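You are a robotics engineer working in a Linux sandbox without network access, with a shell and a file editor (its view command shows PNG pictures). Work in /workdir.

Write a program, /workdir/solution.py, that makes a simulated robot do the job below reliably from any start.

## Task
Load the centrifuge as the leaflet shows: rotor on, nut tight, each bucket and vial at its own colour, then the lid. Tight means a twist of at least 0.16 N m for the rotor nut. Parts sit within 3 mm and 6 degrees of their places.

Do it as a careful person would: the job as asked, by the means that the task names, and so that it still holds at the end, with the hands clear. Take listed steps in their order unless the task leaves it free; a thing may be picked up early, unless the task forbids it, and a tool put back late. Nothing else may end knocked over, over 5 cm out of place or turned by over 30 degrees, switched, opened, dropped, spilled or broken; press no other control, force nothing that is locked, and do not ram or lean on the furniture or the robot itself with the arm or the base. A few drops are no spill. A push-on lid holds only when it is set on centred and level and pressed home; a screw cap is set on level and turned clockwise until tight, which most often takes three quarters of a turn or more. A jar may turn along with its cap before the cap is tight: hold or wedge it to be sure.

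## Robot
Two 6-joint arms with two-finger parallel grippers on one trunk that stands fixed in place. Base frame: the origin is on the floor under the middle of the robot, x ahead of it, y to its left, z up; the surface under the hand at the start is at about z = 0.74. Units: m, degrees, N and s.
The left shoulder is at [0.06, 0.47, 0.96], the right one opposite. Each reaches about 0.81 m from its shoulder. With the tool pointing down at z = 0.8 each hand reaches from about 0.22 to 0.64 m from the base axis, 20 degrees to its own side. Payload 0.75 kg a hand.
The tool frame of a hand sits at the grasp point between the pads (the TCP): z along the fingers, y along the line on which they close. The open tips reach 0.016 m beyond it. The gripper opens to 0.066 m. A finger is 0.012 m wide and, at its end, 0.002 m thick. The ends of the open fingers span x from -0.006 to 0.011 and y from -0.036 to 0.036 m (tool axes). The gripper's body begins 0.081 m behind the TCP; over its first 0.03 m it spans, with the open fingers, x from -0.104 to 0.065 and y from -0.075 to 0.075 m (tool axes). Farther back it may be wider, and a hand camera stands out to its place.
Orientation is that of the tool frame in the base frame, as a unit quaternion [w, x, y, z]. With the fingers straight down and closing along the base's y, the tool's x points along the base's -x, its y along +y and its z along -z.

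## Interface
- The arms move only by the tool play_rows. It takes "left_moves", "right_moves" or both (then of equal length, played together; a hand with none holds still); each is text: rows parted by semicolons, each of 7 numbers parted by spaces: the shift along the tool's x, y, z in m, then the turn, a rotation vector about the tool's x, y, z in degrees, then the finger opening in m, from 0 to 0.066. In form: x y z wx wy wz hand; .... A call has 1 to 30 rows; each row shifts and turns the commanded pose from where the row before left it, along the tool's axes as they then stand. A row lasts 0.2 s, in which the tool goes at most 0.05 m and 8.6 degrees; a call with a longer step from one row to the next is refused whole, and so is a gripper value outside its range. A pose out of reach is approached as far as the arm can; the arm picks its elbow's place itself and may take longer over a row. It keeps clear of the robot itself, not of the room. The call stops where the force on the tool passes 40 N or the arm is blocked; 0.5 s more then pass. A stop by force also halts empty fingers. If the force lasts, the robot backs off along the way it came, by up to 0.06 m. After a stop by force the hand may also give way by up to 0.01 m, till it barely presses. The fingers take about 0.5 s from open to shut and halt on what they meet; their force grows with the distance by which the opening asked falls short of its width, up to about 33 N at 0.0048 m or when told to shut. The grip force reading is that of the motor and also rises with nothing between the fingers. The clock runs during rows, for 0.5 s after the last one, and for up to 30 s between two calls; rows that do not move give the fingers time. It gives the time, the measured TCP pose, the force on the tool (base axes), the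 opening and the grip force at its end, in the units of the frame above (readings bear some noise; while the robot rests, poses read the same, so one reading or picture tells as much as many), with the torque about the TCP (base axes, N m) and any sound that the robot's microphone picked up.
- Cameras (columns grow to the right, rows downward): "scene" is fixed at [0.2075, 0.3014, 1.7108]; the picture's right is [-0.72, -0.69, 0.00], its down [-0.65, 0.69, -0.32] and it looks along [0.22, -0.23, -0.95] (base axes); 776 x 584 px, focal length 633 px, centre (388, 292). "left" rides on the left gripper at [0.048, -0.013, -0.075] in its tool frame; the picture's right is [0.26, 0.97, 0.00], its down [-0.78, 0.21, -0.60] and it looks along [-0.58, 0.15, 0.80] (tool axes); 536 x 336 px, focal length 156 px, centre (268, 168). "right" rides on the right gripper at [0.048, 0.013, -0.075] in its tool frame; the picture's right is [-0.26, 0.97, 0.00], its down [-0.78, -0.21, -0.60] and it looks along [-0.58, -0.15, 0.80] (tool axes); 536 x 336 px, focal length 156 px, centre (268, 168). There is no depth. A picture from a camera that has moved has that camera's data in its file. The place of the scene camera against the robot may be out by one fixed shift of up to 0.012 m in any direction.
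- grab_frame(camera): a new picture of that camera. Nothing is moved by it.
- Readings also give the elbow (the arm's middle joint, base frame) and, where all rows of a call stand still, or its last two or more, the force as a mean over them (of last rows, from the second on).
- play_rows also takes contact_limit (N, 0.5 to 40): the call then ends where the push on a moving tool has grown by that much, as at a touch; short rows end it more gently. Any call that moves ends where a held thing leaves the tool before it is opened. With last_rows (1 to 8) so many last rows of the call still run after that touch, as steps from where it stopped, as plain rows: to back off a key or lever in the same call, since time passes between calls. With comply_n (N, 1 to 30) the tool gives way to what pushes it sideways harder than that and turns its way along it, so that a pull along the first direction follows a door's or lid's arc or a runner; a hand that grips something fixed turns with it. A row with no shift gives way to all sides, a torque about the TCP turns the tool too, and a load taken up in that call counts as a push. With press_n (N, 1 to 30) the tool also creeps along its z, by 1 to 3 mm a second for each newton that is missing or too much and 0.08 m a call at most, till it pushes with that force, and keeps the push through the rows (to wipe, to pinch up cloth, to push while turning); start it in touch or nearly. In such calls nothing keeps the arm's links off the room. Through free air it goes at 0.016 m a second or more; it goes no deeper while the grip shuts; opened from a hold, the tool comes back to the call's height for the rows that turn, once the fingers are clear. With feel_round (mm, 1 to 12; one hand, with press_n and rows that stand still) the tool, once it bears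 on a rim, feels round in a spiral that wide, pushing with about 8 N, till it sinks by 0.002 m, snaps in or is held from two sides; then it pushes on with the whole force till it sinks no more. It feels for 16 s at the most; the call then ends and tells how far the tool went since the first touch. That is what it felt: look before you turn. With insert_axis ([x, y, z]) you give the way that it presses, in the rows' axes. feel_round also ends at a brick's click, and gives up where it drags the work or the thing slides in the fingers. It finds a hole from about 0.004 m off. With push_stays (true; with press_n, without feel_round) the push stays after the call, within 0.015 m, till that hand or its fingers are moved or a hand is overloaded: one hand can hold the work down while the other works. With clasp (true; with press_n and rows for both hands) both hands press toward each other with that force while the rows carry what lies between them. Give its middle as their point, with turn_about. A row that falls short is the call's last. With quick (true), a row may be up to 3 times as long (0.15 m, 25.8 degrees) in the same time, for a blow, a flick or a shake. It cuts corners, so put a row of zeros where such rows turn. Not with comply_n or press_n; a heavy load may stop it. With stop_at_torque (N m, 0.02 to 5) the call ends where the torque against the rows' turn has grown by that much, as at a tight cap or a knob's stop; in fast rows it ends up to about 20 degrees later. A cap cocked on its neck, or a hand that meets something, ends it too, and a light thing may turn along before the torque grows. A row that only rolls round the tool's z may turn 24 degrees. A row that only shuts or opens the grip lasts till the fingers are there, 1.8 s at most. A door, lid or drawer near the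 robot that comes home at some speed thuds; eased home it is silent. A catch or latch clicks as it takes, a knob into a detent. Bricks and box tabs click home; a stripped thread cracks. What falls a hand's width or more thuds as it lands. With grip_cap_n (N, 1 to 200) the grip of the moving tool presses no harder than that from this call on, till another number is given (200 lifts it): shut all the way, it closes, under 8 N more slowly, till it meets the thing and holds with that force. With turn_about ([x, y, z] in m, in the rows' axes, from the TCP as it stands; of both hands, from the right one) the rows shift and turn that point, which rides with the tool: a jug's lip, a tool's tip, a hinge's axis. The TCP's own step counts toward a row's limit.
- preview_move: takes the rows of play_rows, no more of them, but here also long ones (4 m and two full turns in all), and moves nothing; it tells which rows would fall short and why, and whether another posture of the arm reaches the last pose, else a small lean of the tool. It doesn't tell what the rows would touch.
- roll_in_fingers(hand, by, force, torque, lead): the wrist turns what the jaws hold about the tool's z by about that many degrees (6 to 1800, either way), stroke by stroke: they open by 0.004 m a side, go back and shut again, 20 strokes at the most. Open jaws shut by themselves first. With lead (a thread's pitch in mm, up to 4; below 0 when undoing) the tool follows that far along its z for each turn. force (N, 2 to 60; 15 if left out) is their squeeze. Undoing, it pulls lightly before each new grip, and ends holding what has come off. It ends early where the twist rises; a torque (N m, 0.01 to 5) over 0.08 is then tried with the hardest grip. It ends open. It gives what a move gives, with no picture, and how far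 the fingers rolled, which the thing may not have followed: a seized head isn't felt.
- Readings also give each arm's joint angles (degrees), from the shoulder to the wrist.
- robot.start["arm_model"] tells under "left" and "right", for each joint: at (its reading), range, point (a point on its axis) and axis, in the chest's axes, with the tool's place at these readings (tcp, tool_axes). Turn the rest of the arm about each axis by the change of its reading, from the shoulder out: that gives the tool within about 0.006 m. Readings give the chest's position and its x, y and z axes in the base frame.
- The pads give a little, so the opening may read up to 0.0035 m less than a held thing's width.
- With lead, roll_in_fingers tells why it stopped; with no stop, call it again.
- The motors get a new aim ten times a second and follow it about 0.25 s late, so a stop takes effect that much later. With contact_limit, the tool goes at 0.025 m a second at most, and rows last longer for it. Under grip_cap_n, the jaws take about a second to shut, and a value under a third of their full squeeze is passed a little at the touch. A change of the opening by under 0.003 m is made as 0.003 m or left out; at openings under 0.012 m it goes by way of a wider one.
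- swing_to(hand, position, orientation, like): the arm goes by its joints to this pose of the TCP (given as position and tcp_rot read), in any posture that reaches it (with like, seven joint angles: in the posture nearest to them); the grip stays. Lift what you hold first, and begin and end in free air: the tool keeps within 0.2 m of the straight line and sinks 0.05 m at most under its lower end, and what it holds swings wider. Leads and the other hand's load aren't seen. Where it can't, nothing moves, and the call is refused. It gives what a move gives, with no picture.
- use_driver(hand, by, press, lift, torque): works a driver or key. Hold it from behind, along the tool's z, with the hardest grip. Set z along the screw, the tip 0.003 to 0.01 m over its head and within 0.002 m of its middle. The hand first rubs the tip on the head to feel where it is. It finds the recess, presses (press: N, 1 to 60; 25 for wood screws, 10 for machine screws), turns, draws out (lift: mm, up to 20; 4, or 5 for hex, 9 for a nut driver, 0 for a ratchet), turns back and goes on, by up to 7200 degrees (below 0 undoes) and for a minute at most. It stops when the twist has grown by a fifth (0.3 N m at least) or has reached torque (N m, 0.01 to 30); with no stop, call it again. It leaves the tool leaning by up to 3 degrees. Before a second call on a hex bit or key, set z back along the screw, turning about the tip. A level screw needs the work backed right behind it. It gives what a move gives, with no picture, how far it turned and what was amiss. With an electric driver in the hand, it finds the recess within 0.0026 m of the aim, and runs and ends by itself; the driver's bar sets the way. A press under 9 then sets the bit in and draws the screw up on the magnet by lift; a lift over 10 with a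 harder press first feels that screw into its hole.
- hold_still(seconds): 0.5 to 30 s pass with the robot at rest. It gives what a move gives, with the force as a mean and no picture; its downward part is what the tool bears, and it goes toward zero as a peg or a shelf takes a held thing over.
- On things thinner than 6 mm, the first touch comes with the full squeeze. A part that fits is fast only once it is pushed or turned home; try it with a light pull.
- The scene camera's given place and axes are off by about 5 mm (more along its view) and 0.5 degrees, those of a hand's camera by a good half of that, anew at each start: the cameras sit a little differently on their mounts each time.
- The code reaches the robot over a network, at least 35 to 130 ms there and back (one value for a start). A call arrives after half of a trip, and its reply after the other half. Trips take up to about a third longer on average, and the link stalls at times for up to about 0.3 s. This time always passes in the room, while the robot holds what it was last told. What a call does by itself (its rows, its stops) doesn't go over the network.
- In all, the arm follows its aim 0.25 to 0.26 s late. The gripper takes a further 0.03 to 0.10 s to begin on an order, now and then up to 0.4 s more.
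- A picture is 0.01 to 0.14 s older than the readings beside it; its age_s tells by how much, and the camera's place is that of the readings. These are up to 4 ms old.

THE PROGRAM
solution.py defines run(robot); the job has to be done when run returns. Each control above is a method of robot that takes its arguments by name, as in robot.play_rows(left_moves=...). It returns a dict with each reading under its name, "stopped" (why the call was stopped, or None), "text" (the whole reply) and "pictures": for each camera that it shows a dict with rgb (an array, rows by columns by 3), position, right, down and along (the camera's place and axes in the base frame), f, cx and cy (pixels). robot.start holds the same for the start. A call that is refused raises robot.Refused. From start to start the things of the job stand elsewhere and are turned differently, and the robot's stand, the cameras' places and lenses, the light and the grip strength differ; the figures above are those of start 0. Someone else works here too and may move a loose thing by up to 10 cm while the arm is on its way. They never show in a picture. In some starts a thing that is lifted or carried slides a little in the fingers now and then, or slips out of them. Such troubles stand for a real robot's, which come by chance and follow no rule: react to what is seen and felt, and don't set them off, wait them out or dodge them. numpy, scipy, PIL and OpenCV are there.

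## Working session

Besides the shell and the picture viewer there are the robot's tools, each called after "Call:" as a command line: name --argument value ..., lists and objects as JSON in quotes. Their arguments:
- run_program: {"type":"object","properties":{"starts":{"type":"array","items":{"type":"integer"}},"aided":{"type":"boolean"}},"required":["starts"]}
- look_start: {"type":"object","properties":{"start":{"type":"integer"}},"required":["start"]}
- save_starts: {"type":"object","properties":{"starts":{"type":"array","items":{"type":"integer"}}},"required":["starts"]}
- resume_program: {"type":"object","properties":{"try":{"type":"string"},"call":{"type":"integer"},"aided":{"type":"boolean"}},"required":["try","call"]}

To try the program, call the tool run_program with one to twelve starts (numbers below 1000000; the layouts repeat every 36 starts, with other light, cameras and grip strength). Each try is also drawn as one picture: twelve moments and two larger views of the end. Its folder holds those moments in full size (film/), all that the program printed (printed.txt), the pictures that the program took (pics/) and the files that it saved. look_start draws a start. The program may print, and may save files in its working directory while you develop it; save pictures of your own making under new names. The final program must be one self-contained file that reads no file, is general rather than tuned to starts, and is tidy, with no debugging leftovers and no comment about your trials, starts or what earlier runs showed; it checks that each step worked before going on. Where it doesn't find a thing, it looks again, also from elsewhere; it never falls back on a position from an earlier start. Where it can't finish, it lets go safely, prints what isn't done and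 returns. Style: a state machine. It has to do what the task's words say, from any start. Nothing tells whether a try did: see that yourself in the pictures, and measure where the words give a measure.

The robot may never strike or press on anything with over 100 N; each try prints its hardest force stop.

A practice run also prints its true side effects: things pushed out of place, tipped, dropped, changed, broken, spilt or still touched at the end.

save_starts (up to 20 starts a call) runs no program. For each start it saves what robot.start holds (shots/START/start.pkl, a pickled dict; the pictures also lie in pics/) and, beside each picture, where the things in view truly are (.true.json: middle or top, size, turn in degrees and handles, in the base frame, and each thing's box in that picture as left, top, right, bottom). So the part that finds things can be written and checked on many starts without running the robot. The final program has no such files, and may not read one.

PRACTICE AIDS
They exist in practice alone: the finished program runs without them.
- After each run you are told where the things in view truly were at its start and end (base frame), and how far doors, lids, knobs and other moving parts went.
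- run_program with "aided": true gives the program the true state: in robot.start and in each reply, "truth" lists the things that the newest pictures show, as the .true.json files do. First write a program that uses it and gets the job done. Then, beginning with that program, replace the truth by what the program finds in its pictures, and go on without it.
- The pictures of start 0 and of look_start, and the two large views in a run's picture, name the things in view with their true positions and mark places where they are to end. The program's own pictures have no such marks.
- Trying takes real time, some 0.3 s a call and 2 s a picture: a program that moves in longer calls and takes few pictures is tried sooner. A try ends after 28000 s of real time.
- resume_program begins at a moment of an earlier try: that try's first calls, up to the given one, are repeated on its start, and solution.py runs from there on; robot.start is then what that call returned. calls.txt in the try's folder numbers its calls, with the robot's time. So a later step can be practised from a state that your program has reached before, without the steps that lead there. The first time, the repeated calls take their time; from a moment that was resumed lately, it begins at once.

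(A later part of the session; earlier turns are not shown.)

View /workdir/view/m0.png

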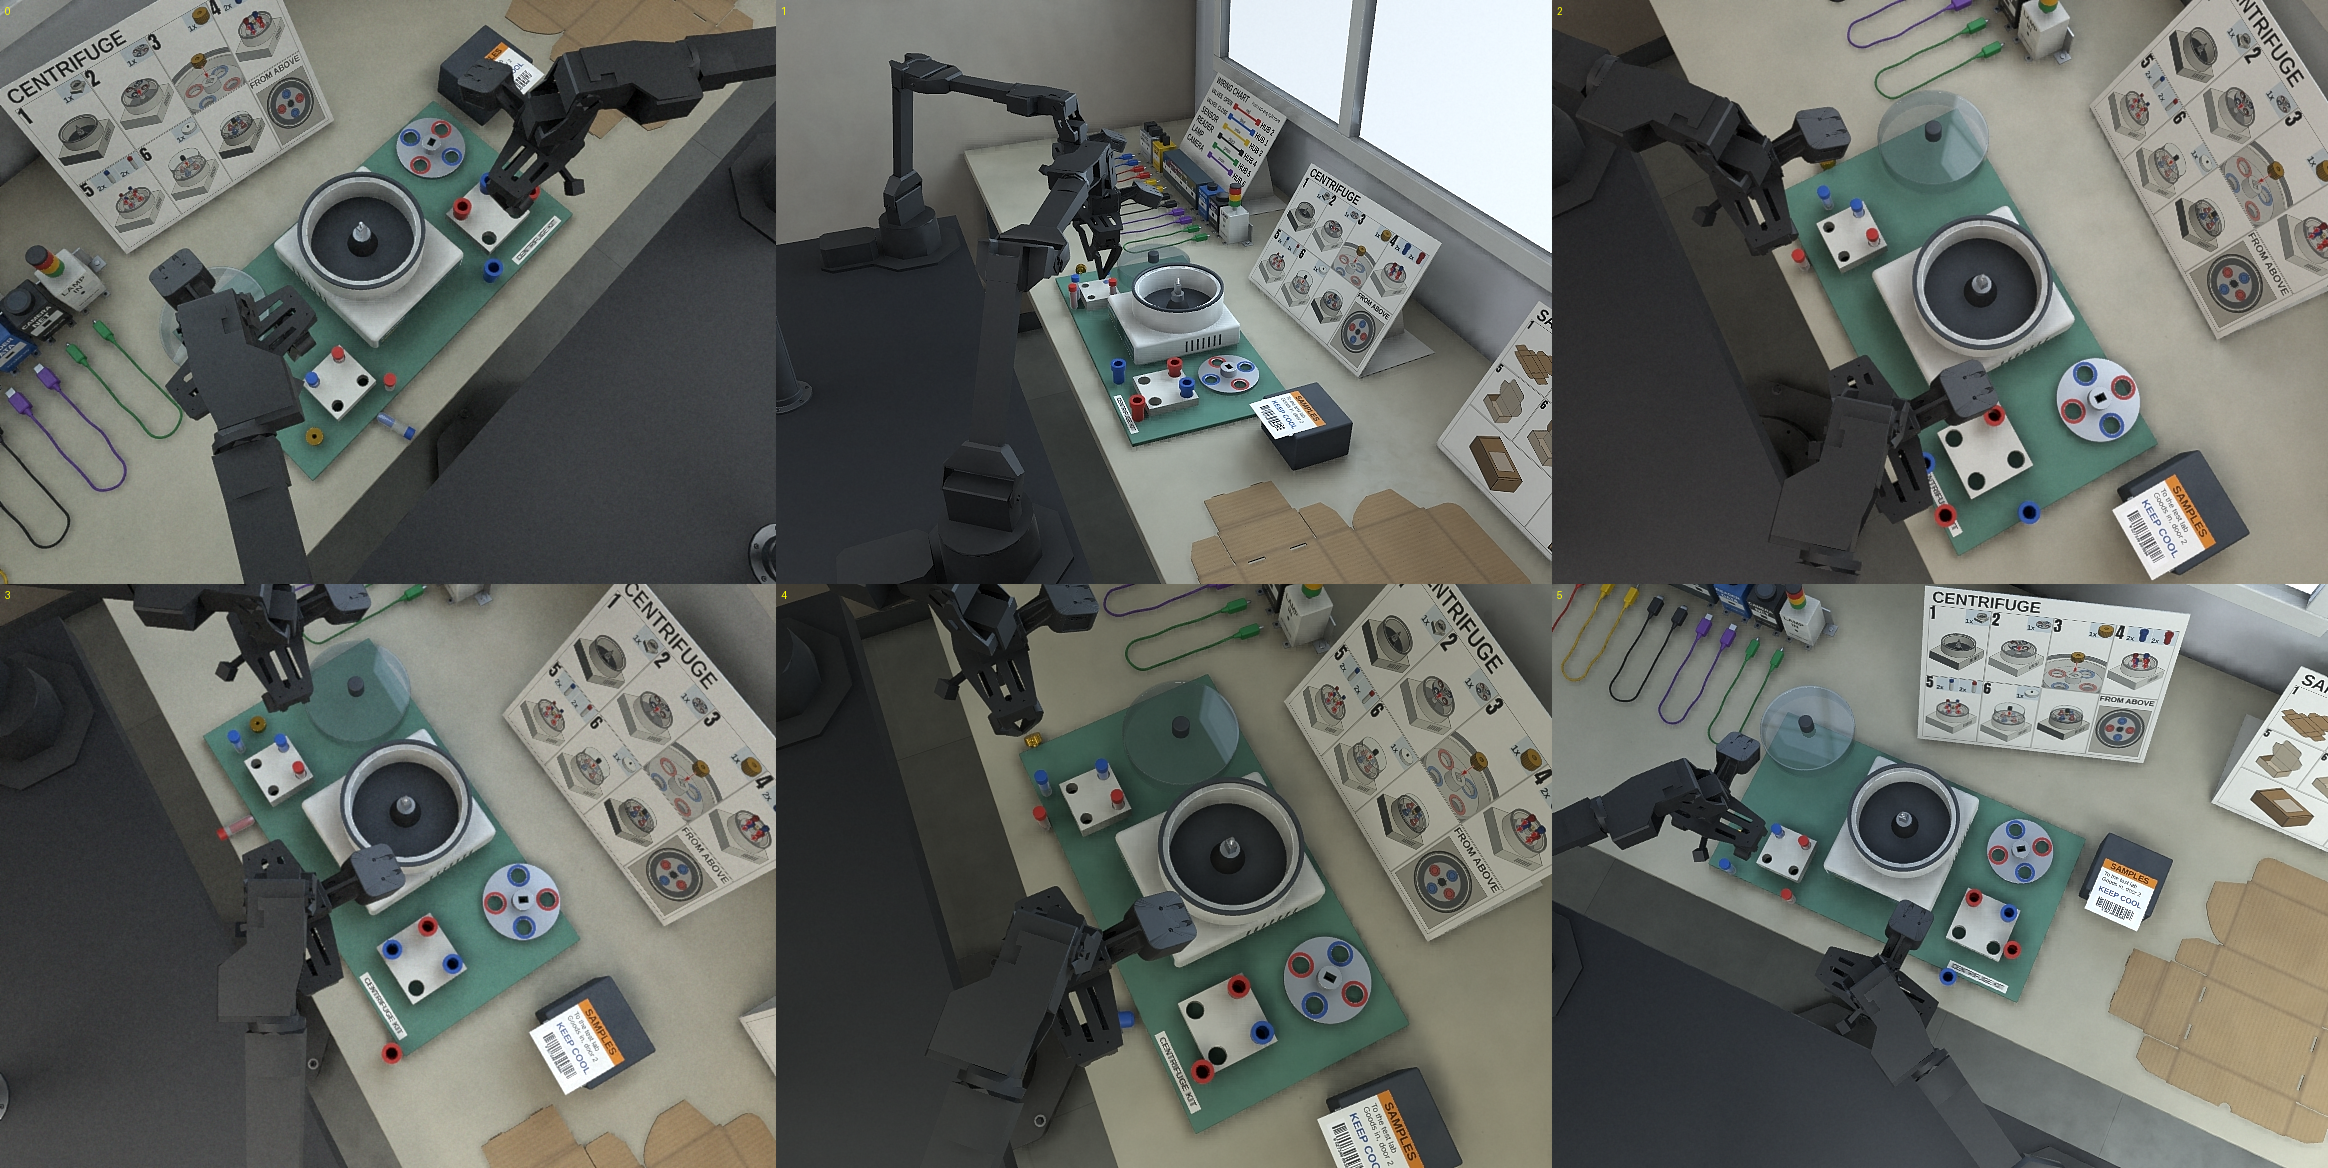

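```bash
cd /workdir; python3 - <<'E'
import json, pickle, numpy as np
for s in range(36):
    th={}
    st=pickle.load(open(f'shots/{s}/start.pkl','rb'))
    for c in ['scene','left','right']:
        for t in json.load(open(f'shots/{s}/pics/000_{c}.true.json'))['things']:
            th[(t['name'],tuple(t['centre']))]=t
    c=[t for t in th.values() if t['name']=='white centrifuge'][0]
    p=st['pictures']['scene']
    print(s,'cam',np.round(p['position'],2),'px/mm %.2f'%(p['f']/np.linalg.norm(p['position']-np.array(c['centre']))/1000),'cf',c['centre'][:2],[(t['name'].replace('centrifuge ','').replace('rotor ',''),t['tilt']) for t in th.values() if t.get('tilt',0)>2 and any(w in t['name'] for w in ['centrifuge','rotor','bucket','vial','kit'])])
E
```

```text
0 cam [0.21 0.3  1.71] px/mm 0.65 cf [0.484, 0.048] [('blue vial', 88), ('lid', 6)]
1 cam [ 0.01 -1.23  1.72] px/mm 0.48 cf [0.53, 0.054] [('nut', 90)]
2 cam [ 0.36 -0.21  1.77] px/mm 0.72 cf [0.518, 0.0] [('lid', 6), ('nut', 21)]
3 cam [ 0.34 -0.16  1.78] px/mm 0.67 cf [0.482, 0.074] [('red vial', 88)]
4 cam [ 0.37 -0.26  1.73] px/mm 0.74 cf [0.554, 0.01] [('blue bucket', 83), ('nut', 48)]
5 cam [ 0.21 -0.2   2.14] px/mm 0.58 cf [0.533, 0.001] [('lid', 5)]
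6 cam [0.05 1.04 1.55] px/mm 0.61 cf [0.536, 0.068] []
7 cam [0.08 0.08 1.75] px/mm 0.66 cf [0.467, 0.05] []
8 cam [ 0.27 -0.32  1.73] px/mm 0.71 cf [0.46, -0.04] [('red bucket', 83)]
9 cam [0.37 0.12 1.78] px/mm 0.75 cf [0.554, 0.025] []
10 cam [ 0.3  -0.27  1.71] px/mm 0.71 cf [0.522, -0.006] []
11 cam [0.31 0.81 1.4 ] px/mm 0.75 cf [0.477, 0.106] [('blue vial', 88)]
12 cam [ 0.32 -0.11  1.76] px/mm 0.64 cf [0.482, -0.04] []
13 cam [ 0.31 -0.    1.8 ] px/mm 0.62 cf [0.483, 0.058] [('blue bucket', 83)]
14 cam [0.33 0.36 1.74] px/mm 0.64 cf [0.468, 0.05] [('lid', 5)]
15 cam [ 0.32 -0.2   1.72] px/mm 0.71 cf [0.458, 0.052] [('nut', 49)]
16 cam [ 0.38 -0.14  1.76] px/mm 0.72 cf [0.523, 0.109] []
17 cam [0.32 0.07 1.76] px/mm 0.58 cf [0.496, 0.194] []
18 cam [ 0.22 -0.06  1.92] px/mm 0.67 cf [0.456, 0.156] []
19 cam [ 0.17 -0.01  1.76] px/mm 0.63 cf [0.452, -0.092] [('red vial', 88), ('red vial', 88)]
20 cam [ 0.32 -0.11  1.77] px/mm 0.65 cf [0.489, 0.066] []
21 cam [ 0.37 -0.28  1.78] px/mm 0.68 cf [0.493, 0.067] [('lid', 6)]
22 cam [0.21 0.07 2.14] px/mm 0.56 cf [0.457, 0.154] []
23 cam [ 0.22 -0.37  2.04] px/mm 0.60 cf [0.61, -0.042] [('blue vial', 88)]
24 cam [0.31 0.29 1.76] px/mm 0.65 cf [0.498, 0.055] [('blue bucket', 83)]
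25 cam [ 0.34 -0.18  1.75] px/mm 0.67 cf [0.473, 0.062] []
26 cam [0.38 0.38 1.73] px/mm 0.64 cf [0.518, 0.091] [('red bucket', 83)]
27 cam [ 0.36 -0.02  1.81] px/mm 0.54 cf [0.522, 0.114] [('red vial', 88)]
28 cam [0.42 0.39 1.71] px/mm 0.63 cf [0.472, 0.051] [('lid', 5)]
29 cam [ 0.28 -0.26  1.77] px/mm 0.67 cf [0.479, -0.137] [('red bucket', 83), ('nut', 49)]
30 cam [ 0.37 -0.07  1.81] px/mm 0.58 cf [0.527, 0.11] []
31 cam [ 0.23 -0.34  1.74] px/mm 0.71 cf [0.489, -0.151] [('lid', 6)]
32 cam [ 0.33 -0.2   1.8 ] px/mm 0.65 cf [0.523, -0.048] [('lid', 6)]
33 cam [ 0.29 -0.28  1.72] px/mm 0.72 cf [0.518, -0.026] [('red vial', 88)]
34 cam [0.32 0.11 1.74] px/mm 0.56 cf [0.52, -0.009] [('blue bucket', 83)]
35 cam [0.13 0.44 2.03] px/mm 0.61 cf [0.519, 0.151] [('nut', 20)]
```

```bash
cd /workdir; python3 - <<'E'
import json, pickle, numpy as np
for s in range(36):
    th={}
    st=pickle.load(open(f'shots/{s}/start.pkl','rb'))
    for c in ['scene','left','right']:
        for t in json.load(open(f'shots/{s}/pics/000_{c}.true.json'))['things']:
            th[(t['name'],tuple(t['centre']))]=t
    g=lambda n:np.array([t for t in th.values() if t['name']==n][0]['centre'][:2])
    c=g('white centrifuge')
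    am=st['arm_model']
    L=np.array(am['left']['point'][1])+st['chest position'];R=np.array(am['right']['point'][1])+st['chest position']
    d=lambda a,b:'%.3f'%np.linalg.norm(a[:2]-b)
    print(s,L.round(3),R.round(3),'cf L/R',d(L,c),d(R,c),'rotor L/R',d(L,g('rotor')),d(R,g('rotor')),'lid L',d(L,g('centrifuge lid')))
E
```

```text
0 [0.06 0.47 0.96] [ 0.06 -0.47  0.96] cf L/R 0.598 0.669 rotor L/R 0.811 0.575 lid L 0.551
1 [0.06 0.47 0.96] [ 0.06 -0.47  0.96] cf L/R 0.628 0.704 rotor L/R 0.790 0.618 lid L 0.548
2 [0.06 0.47 0.96] [ 0.06 -0.47  0.96] cf L/R 0.656 0.656 rotor L/R 0.872 0.610 lid L 0.570
3 [0.06 0.47 0.96] [ 0.06 -0.47  0.96] cf L/R 0.579 0.689 rotor L/R 0.793 0.633 lid L 0.501
4 [0.06 0.47 0.96] [ 0.06 -0.47  0.96] cf L/R 0.675 0.689 rotor L/R 0.872 0.643 lid L 0.576
5 [0.06 0.47 0.96] [ 0.06 -0.47  0.96] cf L/R 0.666 0.668 rotor L/R 0.860 0.604 lid L 0.627
6 [0.06 0.47 0.96] [ 0.06 -0.47  0.96] cf L/R 0.623 0.718 rotor L/R 0.869 0.682 lid L 0.553
7 [0.06 0.47 0.96] [ 0.06 -0.47  0.96] cf L/R 0.585 0.660 rotor L/R 0.815 0.586 lid L 0.518
8 [0.06 0.47 0.96] [ 0.06 -0.47  0.96] cf L/R 0.648 0.587 rotor L/R 0.888 0.532 lid L 0.562
9 [0.06 0.47 0.96] [ 0.06 -0.47  0.96] cf L/R 0.665 0.699 rotor L/R 0.871 0.618 lid L 0.612
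10 [0.06 0.47 0.96] [ 0.06 -0.47  0.96] cf L/R 0.663 0.655 rotor L/R 0.883 0.590 lid L 0.557
11 [0.06 0.47 0.96] [ 0.06 -0.47  0.96] cf L/R 0.553 0.711 rotor L/R 0.761 0.627 lid L 0.509
12 [0.06 0.47 0.96] [ 0.06 -0.47  0.96] cf L/R 0.662 0.602 rotor L/R 0.862 0.542 lid L 0.552
13 [0.06 0.47 0.96] [ 0.06 -0.47  0.96] cf L/R 0.590 0.677 rotor L/R 0.812 0.597 lid L 0.533
14 [0.06 0.47 0.96] [ 0.06 -0.47  0.96] cf L/R 0.586 0.661 rotor L/R 0.796 0.586 lid L 0.578
15 [0.06 0.47 0.96] [ 0.06 -0.47  0.96] cf L/R 0.577 0.656 rotor L/R 0.801 0.579 lid L 0.475
16 [0.06 0.47 0.96] [ 0.06 -0.47  0.96] cf L/R 0.587 0.741 rotor L/R 0.812 0.674 lid L 0.540
17 [0.06 0.47 0.96] [ 0.06 -0.47  0.96] cf L/R 0.516 0.794 rotor L/R 0.692 0.685 lid L 0.484
18 [0.06 0.47 0.96] [ 0.06 -0.47  0.96] cf L/R 0.505 0.741 rotor L/R 0.697 0.644 lid L 0.436
19 [0.06 0.47 0.96] [ 0.06 -0.47  0.96] cf L/R 0.685 0.545 rotor L/R 0.891 0.505 lid L 0.578
20 [0.06 0.47 0.96] [ 0.06 -0.47  0.96] cf L/R 0.589 0.686 rotor L/R 0.829 0.620 lid L 0.527
21 [0.06 0.47 0.96] [ 0.06 -0.47  0.96] cf L/R 0.591 0.690 rotor L/R 0.776 0.588 lid L 0.583
22 [0.06 0.47 0.96] [ 0.06 -0.47  0.96] cf L/R 0.508 0.739 rotor L/R 0.721 0.670 lid L 0.460
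23 [0.06 0.47 0.96] [ 0.06 -0.47  0.96] cf L/R 0.752 0.697 rotor L/R 0.943 0.660 lid L 0.652
24 [0.06 0.47 0.96] [ 0.06 -0.47  0.96] cf L/R 0.603 0.684 rotor L/R 0.827 0.632 lid L 0.531
25 [0.06 0.47 0.96] [ 0.06 -0.47  0.96] cf L/R 0.580 0.673 rotor L/R 0.791 0.639 lid L 0.503
26 [0.06 0.47 0.96] [ 0.06 -0.47  0.96] cf L/R 0.594 0.724 rotor L/R 0.780 0.634 lid L 0.533
27 [0.06 0.47 0.96] [ 0.06 -0.47  0.96] cf L/R 0.583 0.745 rotor L/R 0.755 0.631 lid L 0.552
28 [0.06 0.47 0.96] [ 0.06 -0.47  0.96] cf L/R 0.588 0.664 rotor L/R 0.780 0.572 lid L 0.570
29 [0.06 0.47 0.96] [ 0.06 -0.47  0.96] cf L/R 0.738 0.535 rotor L/R 0.942 0.508 lid L 0.601
30 [0.06 0.47 0.96] [ 0.06 -0.47  0.96] cf L/R 0.589 0.745 rotor L/R 0.769 0.668 lid L 0.545
31 [0.06 0.47 0.96] [ 0.06 -0.47  0.96] cf L/R 0.754 0.535 rotor L/R 0.991 0.523 lid L 0.666
32 [0.06 0.47 0.96] [ 0.06 -0.47  0.96] cf L/R 0.695 0.626 rotor L/R 0.892 0.576 lid L 0.613
33 [0.06 0.47 0.96] [ 0.06 -0.47  0.96] cf L/R 0.675 0.638 rotor L/R 0.872 0.580 lid L 0.575
34 [0.06 0.47 0.96] [ 0.06 -0.47  0.96] cf L/R 0.664 0.651 rotor L/R 0.860 0.592 lid L 0.567
35 [0.06 0.47 0.96] [ 0.06 -0.47  0.96] cf L/R 0.559 0.772 rotor L/R 0.737 0.653 lid L 0.534
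```

```bash
cd /workdir
cat > solution.py <<'E'
import numpy as np, pickle, time, os
from scipy.spatial.transform import Rotation as Rot

def q2R(q): return Rot.from_quat([q[1],q[2],q[3],q[0]]).as_matrix()
def pose(r,h): return np.array(r[h+'_position']), q2R(r[h+'_tcp_rot'])
def rows_to(p0,R0,p1,R1,grip,vs=0.03,ws=6,extra=0):
    rv=Rot.from_matrix(R0.T@R1).as_rotvec()
    n=int(max(1,np.ceil(np.linalg.norm(p1-p0)/vs),np.ceil(np.degrees(np.linalg.norm(rv))/ws)))
    out=[];R=R0
    for i in range(n):
        d=R.T@(p1-p0)/n
        out.append('%.5f %.5f %.5f %.4f %.4f %.4f %.4f'%(*d,*np.degrees(rv/n),grip))
        R=R@Rot.from_rotvec(rv/n).as_matrix()
    out+=['0 0 0 0 0 0 %.4f'%grip]*extra
    return '; '.join(out)
def toolR(az,tilt,roll=0):
    return (Rot.from_euler('z',az,degrees=True)*Rot.from_euler('y',180-tilt,degrees=True)*Rot.from_euler('z',roll,degrees=True)).as_matrix()
def run(robot):
    print(os.getcwd(), os.listdir('.'))
    s=robot.start
    print(s.keys())
    log=[]
    cmd={h:pose(s,h) for h in ('left','right')}
    def go(h,p,R,g=0.066,**k):
        t=time.time()
        r=robot.play_rows(**{h+'_moves':rows_to(*cmd[h],np.array(p),R,g)},**k)
        cmd[h]=(np.array(p),R)
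        pm,Rm=pose(r,h)
        print(h,'cmd',np.round(p,4),'err',np.round((pm-p)*1000,1),np.round(np.degrees(Rot.from_matrix(Rm@R.T).as_rotvec()),2),r[h+'_ft_force'],r['stopped'],'pics',list(r.get('pictures',{})),'t',r['time'],'%.1f'%(time.time()-t))
        return r
    def snap(c):
        t=time.time()
        r=robot.grab_frame(camera=c); log.append(r)
        print('snap',c,'%.1f'%(time.time()-t))
        return r
    r=go('right',[0.3,-0.4,1.05],toolR(0,0))
    print(r['text'])
    r=go('left',[0.3,0.45,1.05],toolR(0,0))
    r=snap('scene'); print(r['text'], r.keys())
    for p,az,t in [([0.42,0.12,1.0],-45,0),([0.46,0.08,0.95],-45,0),([0.49,0.05,0.92],-45,10),([0.49,0.05,0.90],-45,25),([0.45,0.05,0.92],0,0),([0.45,0.12,0.92],-90,10),([0.45,0.15,1.0],-45,0),([0.36,0.2,0.9],0,0),([0.40,0.22,0.85],0,0),([0.35,0.30,0.85],0,0),([0.35,0.30,0.80],0,0),([0.3,0.21,0.84],0,0),([0.3,0.3,0.95],0,0),([0.55,0.28,0.9],0,0),([0.52,0.28,0.86],0,20),([0.3,0.45,1.05],0,0)]:
        go('left',p,toolR(az,t)); snap('left')
    for p,az,t in [([0.5,-0.2,0.9],30,0),([0.55,-0.175,0.82],30,5),([0.55,-0.175,0.80],30,30),([0.45,-0.17,0.9],30,0),([0.43,-0.12,0.83],30,0),([0.33,-0.07,0.84],0,0),([0.31,-0.08,0.83],30,30),([0.4,-0.07,0.98],30,20),([0.58,0.0,1.0],20,45)]:
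        go('right',p,toolR(az,t)); snap('right')
    r=robot.preview_move(right_moves='0 0 0.3 0 0 0 0.066'); print(r['text'])
    pickle.dump(log,open('log.pkl','wb'))
E
```

```text
(no output)
```

Call:
run_program --starts '[0]' --aided true

```text
start 0: the program ran to its end; ended at 52 s after 54 calls; force stops 0; side effects: none; picture: runs/003_start0/film.png
truly, at the start (base frame, m): white centrifuge middle [0.484, 0.048, 0.814], turned -91.0 degrees; rotor middle [0.553, -0.174, 0.762], turned -74.0 degrees; red bucket middle [0.43, -0.111, 0.773], turned 89.0 degrees; red vial middle [0.402, 0.197, 0.78], turned 89.0 degrees; red bucket middle [0.368, -0.208, 0.773], turned 36.0 degrees; red vial middle [0.319, 0.174, 0.78], turned 133.0 degrees; blue bucket middle [0.429, -0.176, 0.773], turned 89.0 degrees; blue vial middle [0.273, 0.209, 0.748], turned 112.0 degrees; blue bucket middle [0.325, -0.066, 0.773], turned 125.0 degrees; blue vial middle [0.402, 0.249, 0.78], turned 89.0 degrees; centrifuge lid middle [0.58, 0.287, 0.778], turned -66.0 degrees; rotor nut middle [0.347, 0.304, 0.758], turned -148.0 degrees; green kit board middle [0.462, 0.049, 0.758], turned -91.0 degrees; green lead middle [0.589, 0.445, 0.743]; sample label middle [0.536, -0.335, 0.815], turned -90.0 degrees; label feeder middle [0.571, -0.335, 0.777], turned -90.0 degrees
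truly, at the end (base frame, m): white centrifuge middle [0.484, 0.048, 0.814], turned -91.0 degrees; rotor middle [0.553, -0.174, 0.762], turned -74.0 degrees; red bucket middle [0.43, -0.111, 0.773], turned 89.0 degrees; red vial middle [0.402, 0.197, 0.78], turned 89.0 degrees; red bucket middle [0.368, -0.208, 0.773], turned 36.0 degrees; red vial middle [0.319, 0.174, 0.78], turned 133.0 degrees; blue bucket middle [0.429, -0.176, 0.773], turned 89.0 degrees; blue vial middle [0.273, 0.209, 0.748], turned 112.0 degrees; blue bucket middle [0.325, -0.066, 0.773], turned 125.0 degrees; blue vial middle [0.402, 0.249, 0.78], turned 89.0 degrees; centrifuge lid middle [0.58, 0.287, 0.778], turned -66.0 degrees; rotor nut middle [0.347, 0.304, 0.758], turned -148.0 degrees; green kit board middle [0.462, 0.049, 0.758], turned -91.0 degrees; centrifuge leaflet middle [0.845, 0.09, 0.873], turned -99.0 degrees; sample label middle [0.536, -0.335, 0.815], turned -90.0 degrees; green lead middle [0.589, 0.445, 0.743]
truly, parts that move: brown mailer left front ear turns from 90 (shut) to 0 (open) degrees: -0 at the start, -0 to -0 on the way, -0 at the end; brown mailer left inner wall turns from 90 (shut) to 0 (open) degrees: 0 at the start, 0 to 0 on the way, 0 at the end; brown mailer left wall top turns from 90 (shut) to 0 (open) degrees: 0 at the start, 0 to 0 on the way, 0 at the end
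 1.  ] err [ 0.9  1.2 -7.2] [ 0.84  0.52 -0.28] [-5.6, 3.3, -5.5] None pics [] t 19.9 2.0
snap left 0.7
left cmd [0.36 0.2  0.9 ] err [ 3.3  1.4 -5.5] [ 0.69  0.34 -0.46] [8.1, -6.9, -2.4] None pics [] t 22.1 2.5
snap left 0.7
left cmd [0.4  0.22 0.85] err [-1.8  2.9  0.8] [0.46 0.23 0.11] [-7.3, 5.9, 1.1] None pics [] t 23.3 1.0
snap left 0.8
left cmd [0.35 0.3  0.85] err [ 0.9 -1.7 -2.8] [0.46 0.34 0.11] [7.7, -5.5, -2.5] None pics [] t 24.7 1.3
snap left 0.6
left cmd [0.35 0.3  0.8 ] err [ 3.4 -2.6  4.4] [-0.23 -0.69 -0.  ] [1.3, -1.6, 3.1] None pics [] t 25.7 1.0
snap left 0.6
left cmd [0.3  0.21 0.84] err [-1.9  4.8 -8.4] [ 1.15  0.46 -0.11] [-0.6, 0.1, -6.8] None pics [] t 27.1 1.4
snap left 0.7
left cmd [0.3  0.3  0.95] err [ 0.9 -0.6 -4. ] [ 0.46 -0.23  0.  ] [4.0, -4.2, -1.3] None pics [] t 28.7 1.0
snap left 0.9
left cmd [0.55 0.28 0.9 ] err [-1.8  0.9 -0.9] [0.34 0.11 0.11] [-13.7, 5.1, -2.1] None pics [] t 31.2 1.6
snap left 0.8
left cmd [0.52 0.28 0.86] err [ 0.7  1.3 -9.4] [0.3  1.13 0.29] [10.4, -4.8, -2.9] None pics [] t 32.6 0.9
snap left 0.8
left cmd [0.3  0.45 1.05] err [ 0.6  0.1 -5. ] [-0.11  0.46  0.23] [1.0, 0.3, -4.3] None pics [] t 35.6 2.9
snap left 1.0
right cmd [ 0.5 -0.2  0.9] err [-3.3  0.1  1.4] [ 0.38  0.34 -0.45] [-11.4, -6.6, -0.6] None pics [] t 38.4 2.0
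snap right 0.7
right cmd [ 0.55  -0.175  0.82 ] err [-2.1  2.5  1.5] [0.14 0.65 0.18] [-7.7, -3.8, 1.6] None pics [] t 40.0 1.3
snap right 0.7
right cmd [ 0.55  -0.175  0.8  ] err [-3.   1.  -9.6] [-0.1   1.67  0.11] [11.1, 6.7, -5.7] None pics [] t 41.6 2.0
snap right 1.0
right cmd [ 0.45 -0.17  0.9 ] err [ -2.8  -0.9 -11.8] [-0.44  1.19  0.27] [0.5, -0.5, -6.2] None pics [] t 43.2 1.3
snap right 0.7
right cmd [ 0.43 -0.12  0.83] err [-2.9 -1.7  2.6] [0.1  0.5  0.27] [-8.1, -7.1, 1.5] None pics [] t 44.4 1.3
snap right 0.7
right cmd [ 0.33 -0.07  0.84] err [-0.8  1.  -7. ] [-0.8   0.46  0.46] [7.0, 11.0, -3.3] None pics [] t 46.1 1.6
snap right 0.7
right cmd [ 0.31 -0.08  0.83] err [ 1.3  0.6 -4.5] [-0.71  0.33 -0.41] [3.9, 9.6, -4.9] None pics [] t 48.4 1.7
snap right 1.2
right cmd [ 0.4  -0.07  0.98] err [-0.5 -1.8  1.3] [ 0.14  0.   -0.07] [-6.8, -9.3, -2.7] None pics [] t 50.2 1.6
snap right 0.7
right cmd [0.58 0.   1.  ] err [-2.   1.1 -5.5] [-0.72  1.08  0.24] [-8.8, -10.8, -1.1] None pics [] t 52.2 1.9
snap right 0.7
right hand would fall short: row 1 (row 1: the arm is stretched; short by 0.291 m and 0.0 degrees; no clear posture reaches the last pose from here)
```

```bash
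cd /workdir; ls runs/003_start0 runs/003_start0/pics | head -30; head -70 runs/003_start0/printed.txt | cut -c1-250; head -5 runs/003_start0/calls.txt | cut -c1-300
```

```text
runs/003_start0:
calls.txt
film
film.png
log.pkl
pics
printed.txt
solution.py

runs/003_start0/pics:
000_left.json
000_left.png
000_right.json
000_right.png
000_scene.json
000_scene.png
003_scene.json
003_scene.png
005_left.json
005_left.png
007_left.json
007_left.png
010_left.json
010_left.png
012_left.json
012_left.png
014_left.json
014_left.png
017_left.json
017_left.png
/workdir/runs/003_start0 ['.link', 'solution.py', 'printed.txt', 'pics']
dict_keys(['stopped', 'text', 'time', 'left_position', 'left_tcp_rot', 'left_ft_force', 'left_ft_torque', 'left_opening', 'left_finger_force', 'left_joint angles', 'left_elbow', 'right_position', 'right_tcp_rot', 'right_ft_force', 'right_ft_torque', 
right cmd [ 0.3  -0.4   1.05] err [ 2.3  1.4 -0.8] [ 0.46 -0.34 -0.34] [6.2, 1.6, 2.0] None pics [] t 2.8 1.8
time: 2.8
left_position: [0.3947, 0.2953, 1.0285]
left_tcp_rot: [-0.005, 0.001, 1.0, 0.005]
left_ft_force: [1.6, -0.5, 1.7]
left_ft_torque: [0.02, 0.18, -0.01]
left_opening: 0.066
left_finger_force: 0.0
left_joint angles: [27.7, 4.2, 0.0, 90.9, -0.2, 85.8, 27.5]
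left_elbow: [0.132, 0.4318, 1.255]
right_position: [0.3023, -0.3986, 1.0492]
right_tcp_rot: [0.003, 0.003, 1.0, 0.004]
right_ft_force: [6.2, 1.6, 2.0]
right_ft_torque: [0.0, -0.33, -0.02]
right_opening: 0.066
right_finger_force: 0.0
right_joint angles: [16.0, -20.4, 0.0, 112.9, 0.4, 87.1, 16.3]
right_elbow: [0.0129, -0.4828, 1.262]
right joints allow a turn about the tool's z of: [160.0, -190.0]
chest position: [0.0001, 0.0, 0.9601]
chest axes: [[1.0, 0.0, 0.0], [0.0, 1.0, 0.0], [0.0, 0.0, 1.0]]
left cmd [0.3  0.45 1.05] err [ 2.  -1.2 -0.1] [-0.11 -0.34 -0.11] [7.5, -0.5, 2.5] None pics [] t 4.7 1.4
snap scene 1.1
taken dict_keys(['stopped', 'text', 'taken', 'truth', 'pictures'])
left cmd [0.42 0.12 1.  ] err [-0.7  1.7  0. ] [ 0.36 -0.03  0.48] [-10.2, 10.0, -5.8] None pics [] t 7.9 2.1
snap left 0.7
left cmd [0.46 0.08 0.95] err [0.9 1.8 0. ] [ 0.32 -0.13  0.33] [-14.6, 13.4, -5.4] None pics [] t 9.1 1.0
snap left 0.7
left cmd [0.49 0.05 0.92] err [2.  0.7 4.7] [-0.01 -0.43  0.03] [0.6, -0.8, 4.3] None pics [] t 10.2 0.8
snap left 0.9
left cmd [0.49 0.05 0.9 ] err [  0.7   0.5 -13.5] [ 1.31  0.96 -0.22] [11.9, -12.4, -2.2] None pics [] t 11.4 1.5
snap left 0.7
left cmd [0.45 0.05 0.92] err [ 2.6  2.1 -1.1] [ 0.69 -0.23  0.  ] [-13.8, 15.5, -3.1] None pics [] t 13.8 2.2
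snap left 0.9
left cmd [0.45 0.12 0.92] err [  0.9  -0.2 -11.5] [1.16 0.59 0.27] [13.4, -10.3, -0.2] None pics [] t 17.6 3.8
snap left 1.0
left cmd [0.45 0.15 1.  ] err [ 0.9  1.2 -7.2] [ 0.84  0.52 -0.28] [-5.6, 3.3, -5.5] None pics [] t 19.9 2.0
snap left 0.7
left cmd [0.36 0.2  0.9 ] err [ 3.3  1.4 -5.5] [ 0.69  0.34 -0.46] [8.1, -6.9, -2.4] None pics [] t 22.1 2.5
snap left 0.7
left cmd [0.4  0.22 0.85] err [-1.8  2.9  0.8] [0.46 0.23 0.11] [-7.3, 5.9, 1.1] None pics [] t 23.3 1.0
snap left 0.8
left cmd [0.35 0.3  0.85] err [ 0.9 -1.7 -2.8] [0.46 0.34 0.11] [7.7, -5.5, -2.5] None pics [] t 24.7 1.3
snap left 0.6
left cmd [0.35 0.3  0.8 ] err [ 3.4 -2.6  4.4] [-0.23 -0.69 -0.  ] [1.3, -1.6, 3.1] None pics [] t 25.7 1.0
snap left 0.6
left cmd [0.3  0.21 0.84] err [-1.9  4.8 -8.4] [ 1.15  0.46 -0.11] [-0.6, 0.1, -6.8] None pics [] t 27.1 1.4
snap left 0.7
left cmd [0.3  0.3  0.95] err [ 0.9 -0.6 -4. ] [ 0.46 -0.23  0.  ] [4.0, -4.2, -1.3] None pics [] t 28.7 1.0
snap left 0.9
left cmd [0.55 0.28 0.9 ] err [-1.8  0.9 -0.9] [0.34 0.11 0.11] [-13.7, 5.1, -2.1] None pics [] t 31.2 1.6
snap left 0.8
left cmd [0.52 0.28 0.86] err [ 0.7  1.3 -9.4] [0.3  1.13 0.29] [10.4, -4.8, -2.9] None pics [] t 32.6 0.9
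snap left 0.8
left cmd [0.3  0.45 1.05] err [ 0.6  0.1 -5. ] [-0.11  0.46  0.23] [1.0, 0.3, -4.3] None pics [] t 35.6 2.9
snap left 1.0
right cmd [ 0.5 -0.2  0.9] err [-3.3  0.1  1.4] [ 0.38  0.34 -0.45] [-11.4, -6.6, -0.6] None pics [] t 38.4 2.0
snap right 0.7
right cmd [ 0.55  -0.175  0.82 ] err [-2.1  2.5  1.5] [0.14 0.65 0.18] [-7.7, -3.8, 1.6] None pics [] t 40.0 1.3
snap right 0.7
right cmd [ 0.55  -0.175  0.8  ] err [-3.   1.  -9.6] [-0.1   1.67  0.11] [11.1, 6.7, -5.7] None pics [] t 41.6 2.0
snap right 1.0
right cmd [ 0.45 -0.17  0.9 ] err [ -2.8  -0.9 -11.8] [-0.44  1.19  0.27] [0.5, -0.5, -6.2] None pics [] t 43.2 1.3
snap right 0.7
right cmd [ 0.43 -0.12  0.83] err [-2.9 -1.7  2.6] [0.1  0.5  0.27] [-8.1, -7.1, 1.5] None pics [] t 44.4 1.3
snap right 0.7
right cmd [ 0.33 -0.07  0.84] err [-0.8  1.  -7. ] [-0.8   0.46  0.46] [7.0, 11.0, -3.3] None pics [] t 46.1 1.6
snap right 0.7
1 2.8 s play_rows
2 4.7 s play_rows
3 4.8 s grab_frame
4 7.9 s play_rows
5 8.0 s grab_frame
```

View /workdir/runs/003_start0/film.png

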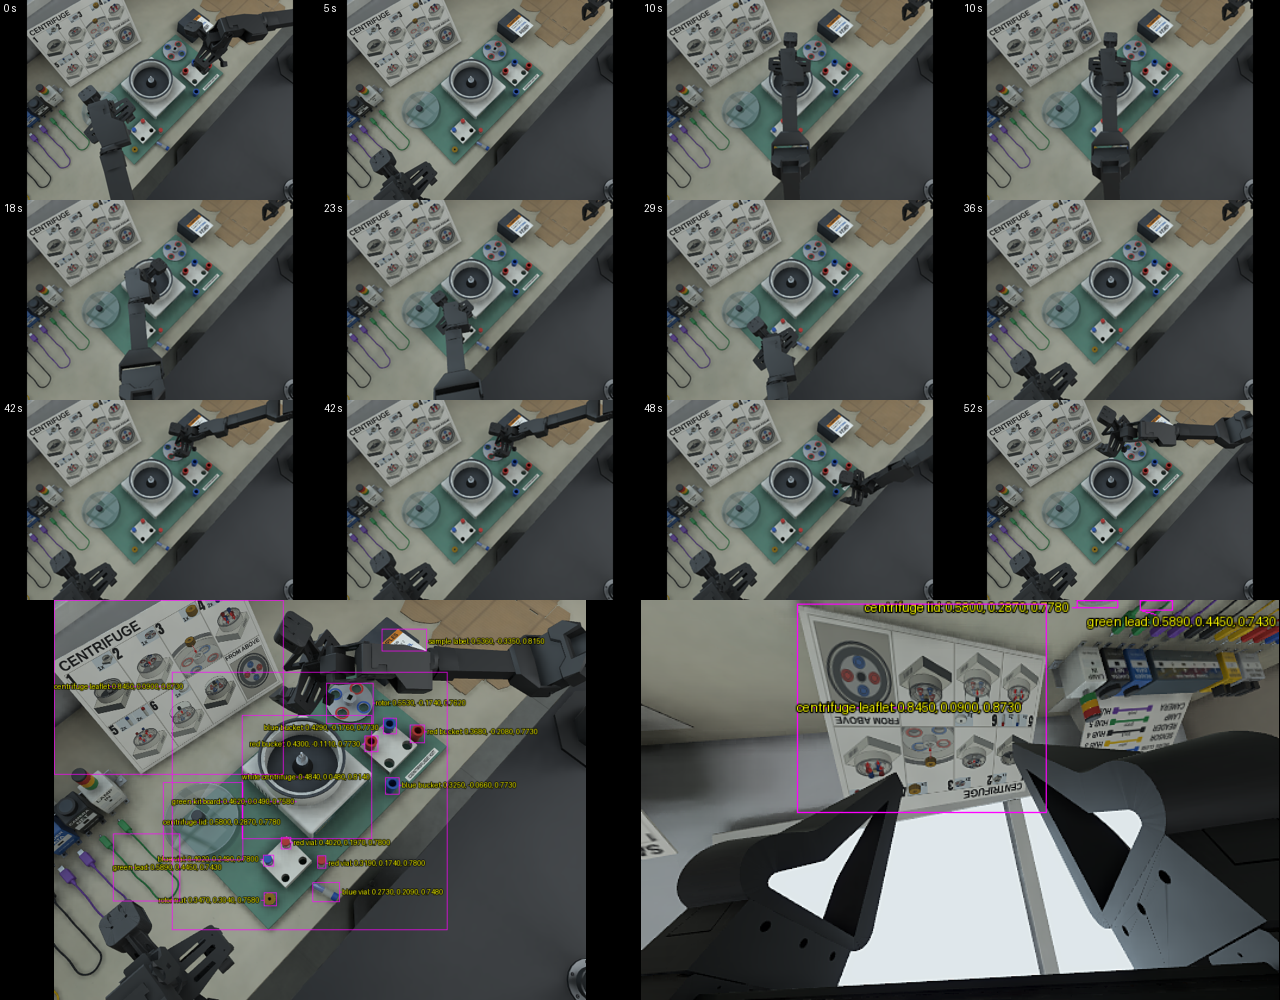

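```bash
cd /workdir; cat > tools/mont.py <<'E'
import sys, numpy as np
from PIL import Image, ImageDraw
def mont(ims, cols, out, labels=None, scale=1):
    ims=[Image.fromarray(np.ascontiguousarray(i)) if isinstance(i,np.ndarray) else i for i in ims]
    if scale!=1: ims=[i.resize((int(i.width*scale),int(i.height*scale)),Image.BICUBIC) for i in ims]
    w=max(i.width for i in ims);h=max(i.height for i in ims)
    rows=(len(ims)+cols-1)//cols
    M=Image.new('RGB',(w*cols,h*rows))
    for k,i in enumerate(ims):
        i=i.convert('RGB').copy()
        ImageDraw.Draw(i).text((3,3),str(labels[k] if labels else k),fill='yellow')
        M.paste(i,((k%cols)*w,(k//cols)*h))
    M.save(out)
if __name__=='__main__':
    mont([Image.open(f) for f in sys.argv[3:]],int(sys.argv[1]),sys.argv[2],[f.split('/')[-1] for f in sys.argv[3:]])
E
python3 - <<'E'
import pickle,sys
sys.path.insert(0,'tools')
from mont import mont
L=pickle.load(open('runs/003_start0/log.pkl','rb'))
ims=[list(r['pictures'].values())[0]['rgb'] for r in L]
idx=[2,3,4,5,6,9,11,12,15,18,19,21]
mont([ims[i] for i in idx],3,'view/a.png',idx)
print(L[3]['truth'][:2], L[3]['taken'])
E
```

```text
[{'name': 'white centrifuge', 'centre': [0.484, 0.048, 0.814], 'size': [0.2, 0.225, 0.128], 'yaw': -91.0, 'tilt': 0, 'foot_top_z': [0.75, 0.878]}, {'name': 'rotor', 'centre': [0.553, -0.174, 0.762], 'size': [0.118, 0.118, 0.024], 'yaw': -74.0, 'tilt': 0, 'foot_top_z': [0.75, 0.774]}] 
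```

View /workdir/view/a.png

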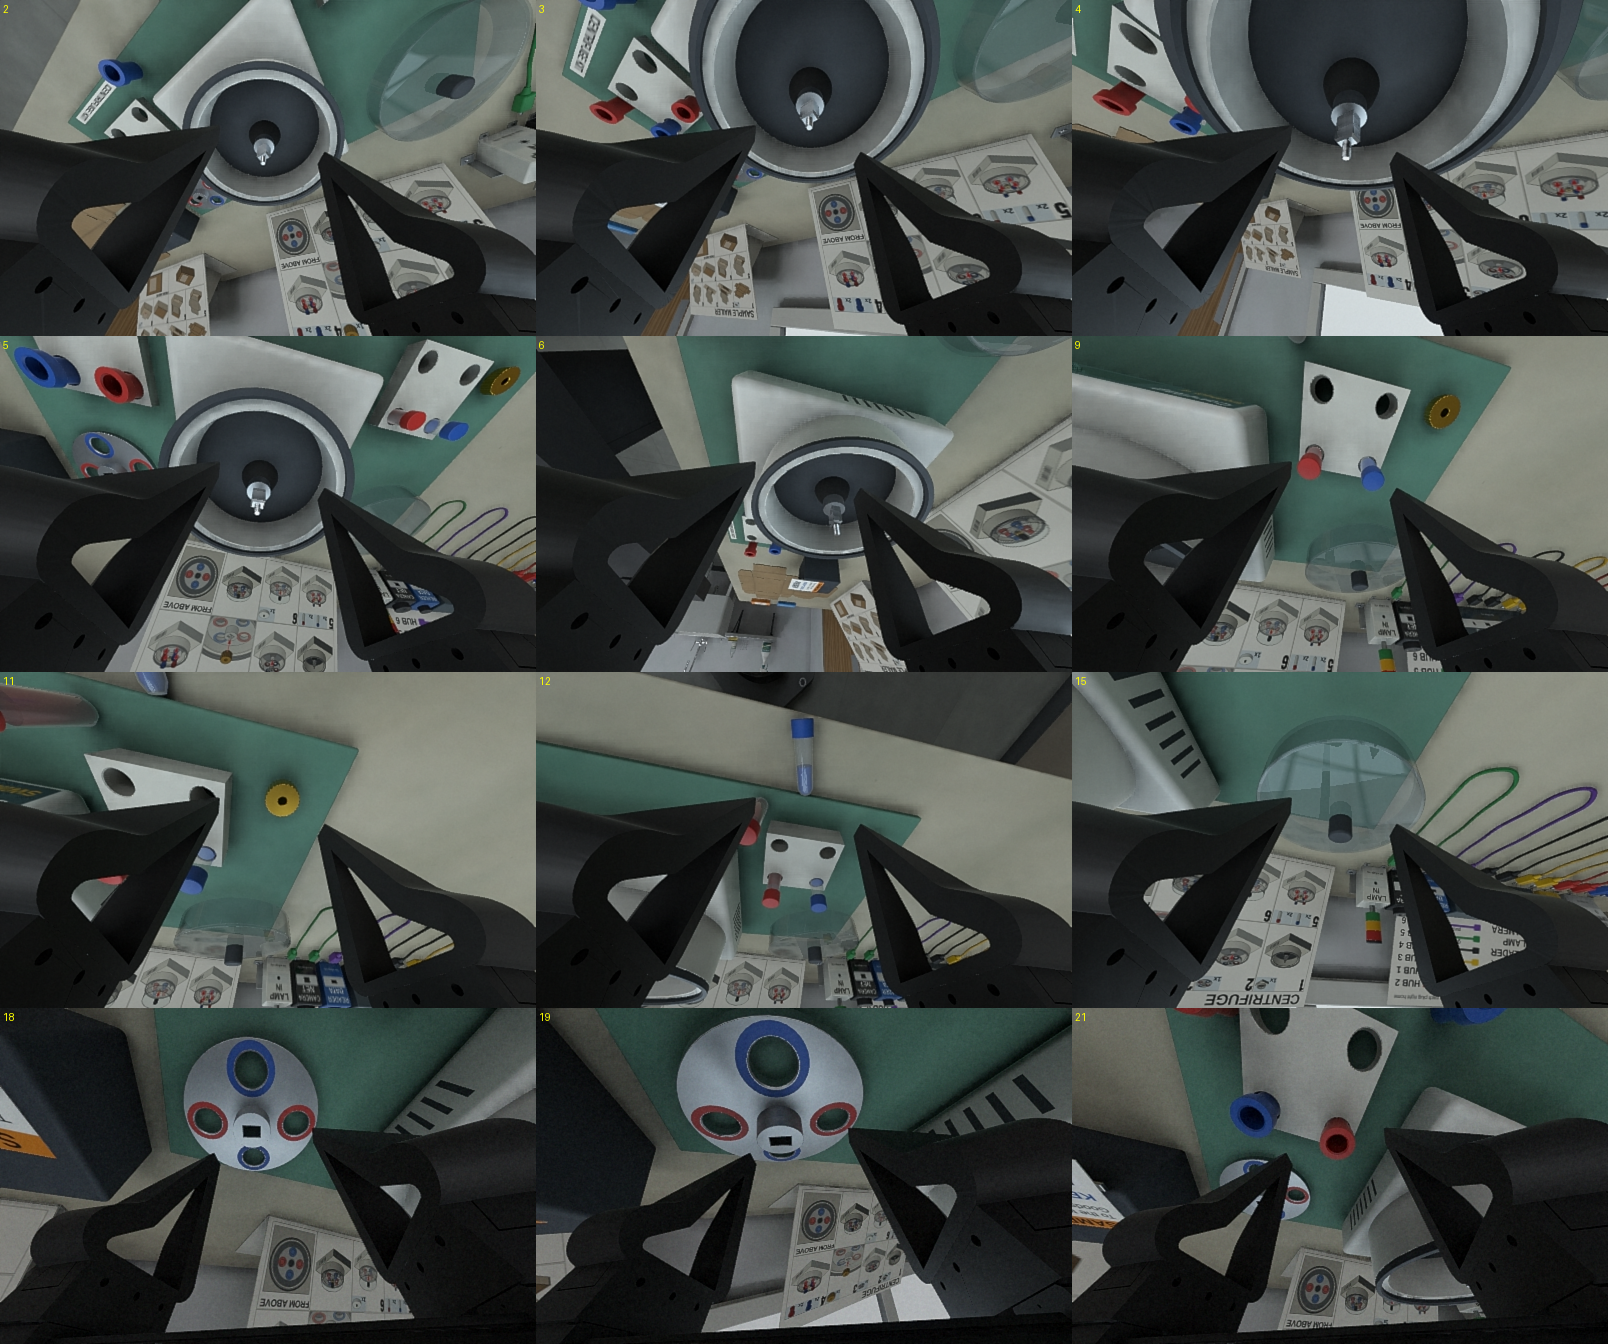

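```bash
cd /workdir; python3 - <<'E'
import pickle,sys
sys.path.insert(0,'tools')
from mont import mont
from PIL import Image
L=pickle.load(open('runs/003_start0/log.pkl','rb'))
ims=[list(r['pictures'].values())[0]['rgb'] for r in L]
def crop(i,cx,cy,h): return Image.fromarray(ims[i]).crop((cx-h,cy-h,cx+h,cy+h)).resize((480,480),Image.BICUBIC)
c=[crop(4,275,115,60),crop(5,258,150,40),crop(6,298,170,40),crop(19,235,90,80),crop(11,282,128,30),crop(12,266,85,48),crop(3,75,110,40),crop(4,45,100,40),crop(15,268,115,96),crop(21,182,105,40),crop(5,40,40,48),crop(25,215,60,80)]
mont(c,4,'view/a.png')
E
```

```text
(no output)
```

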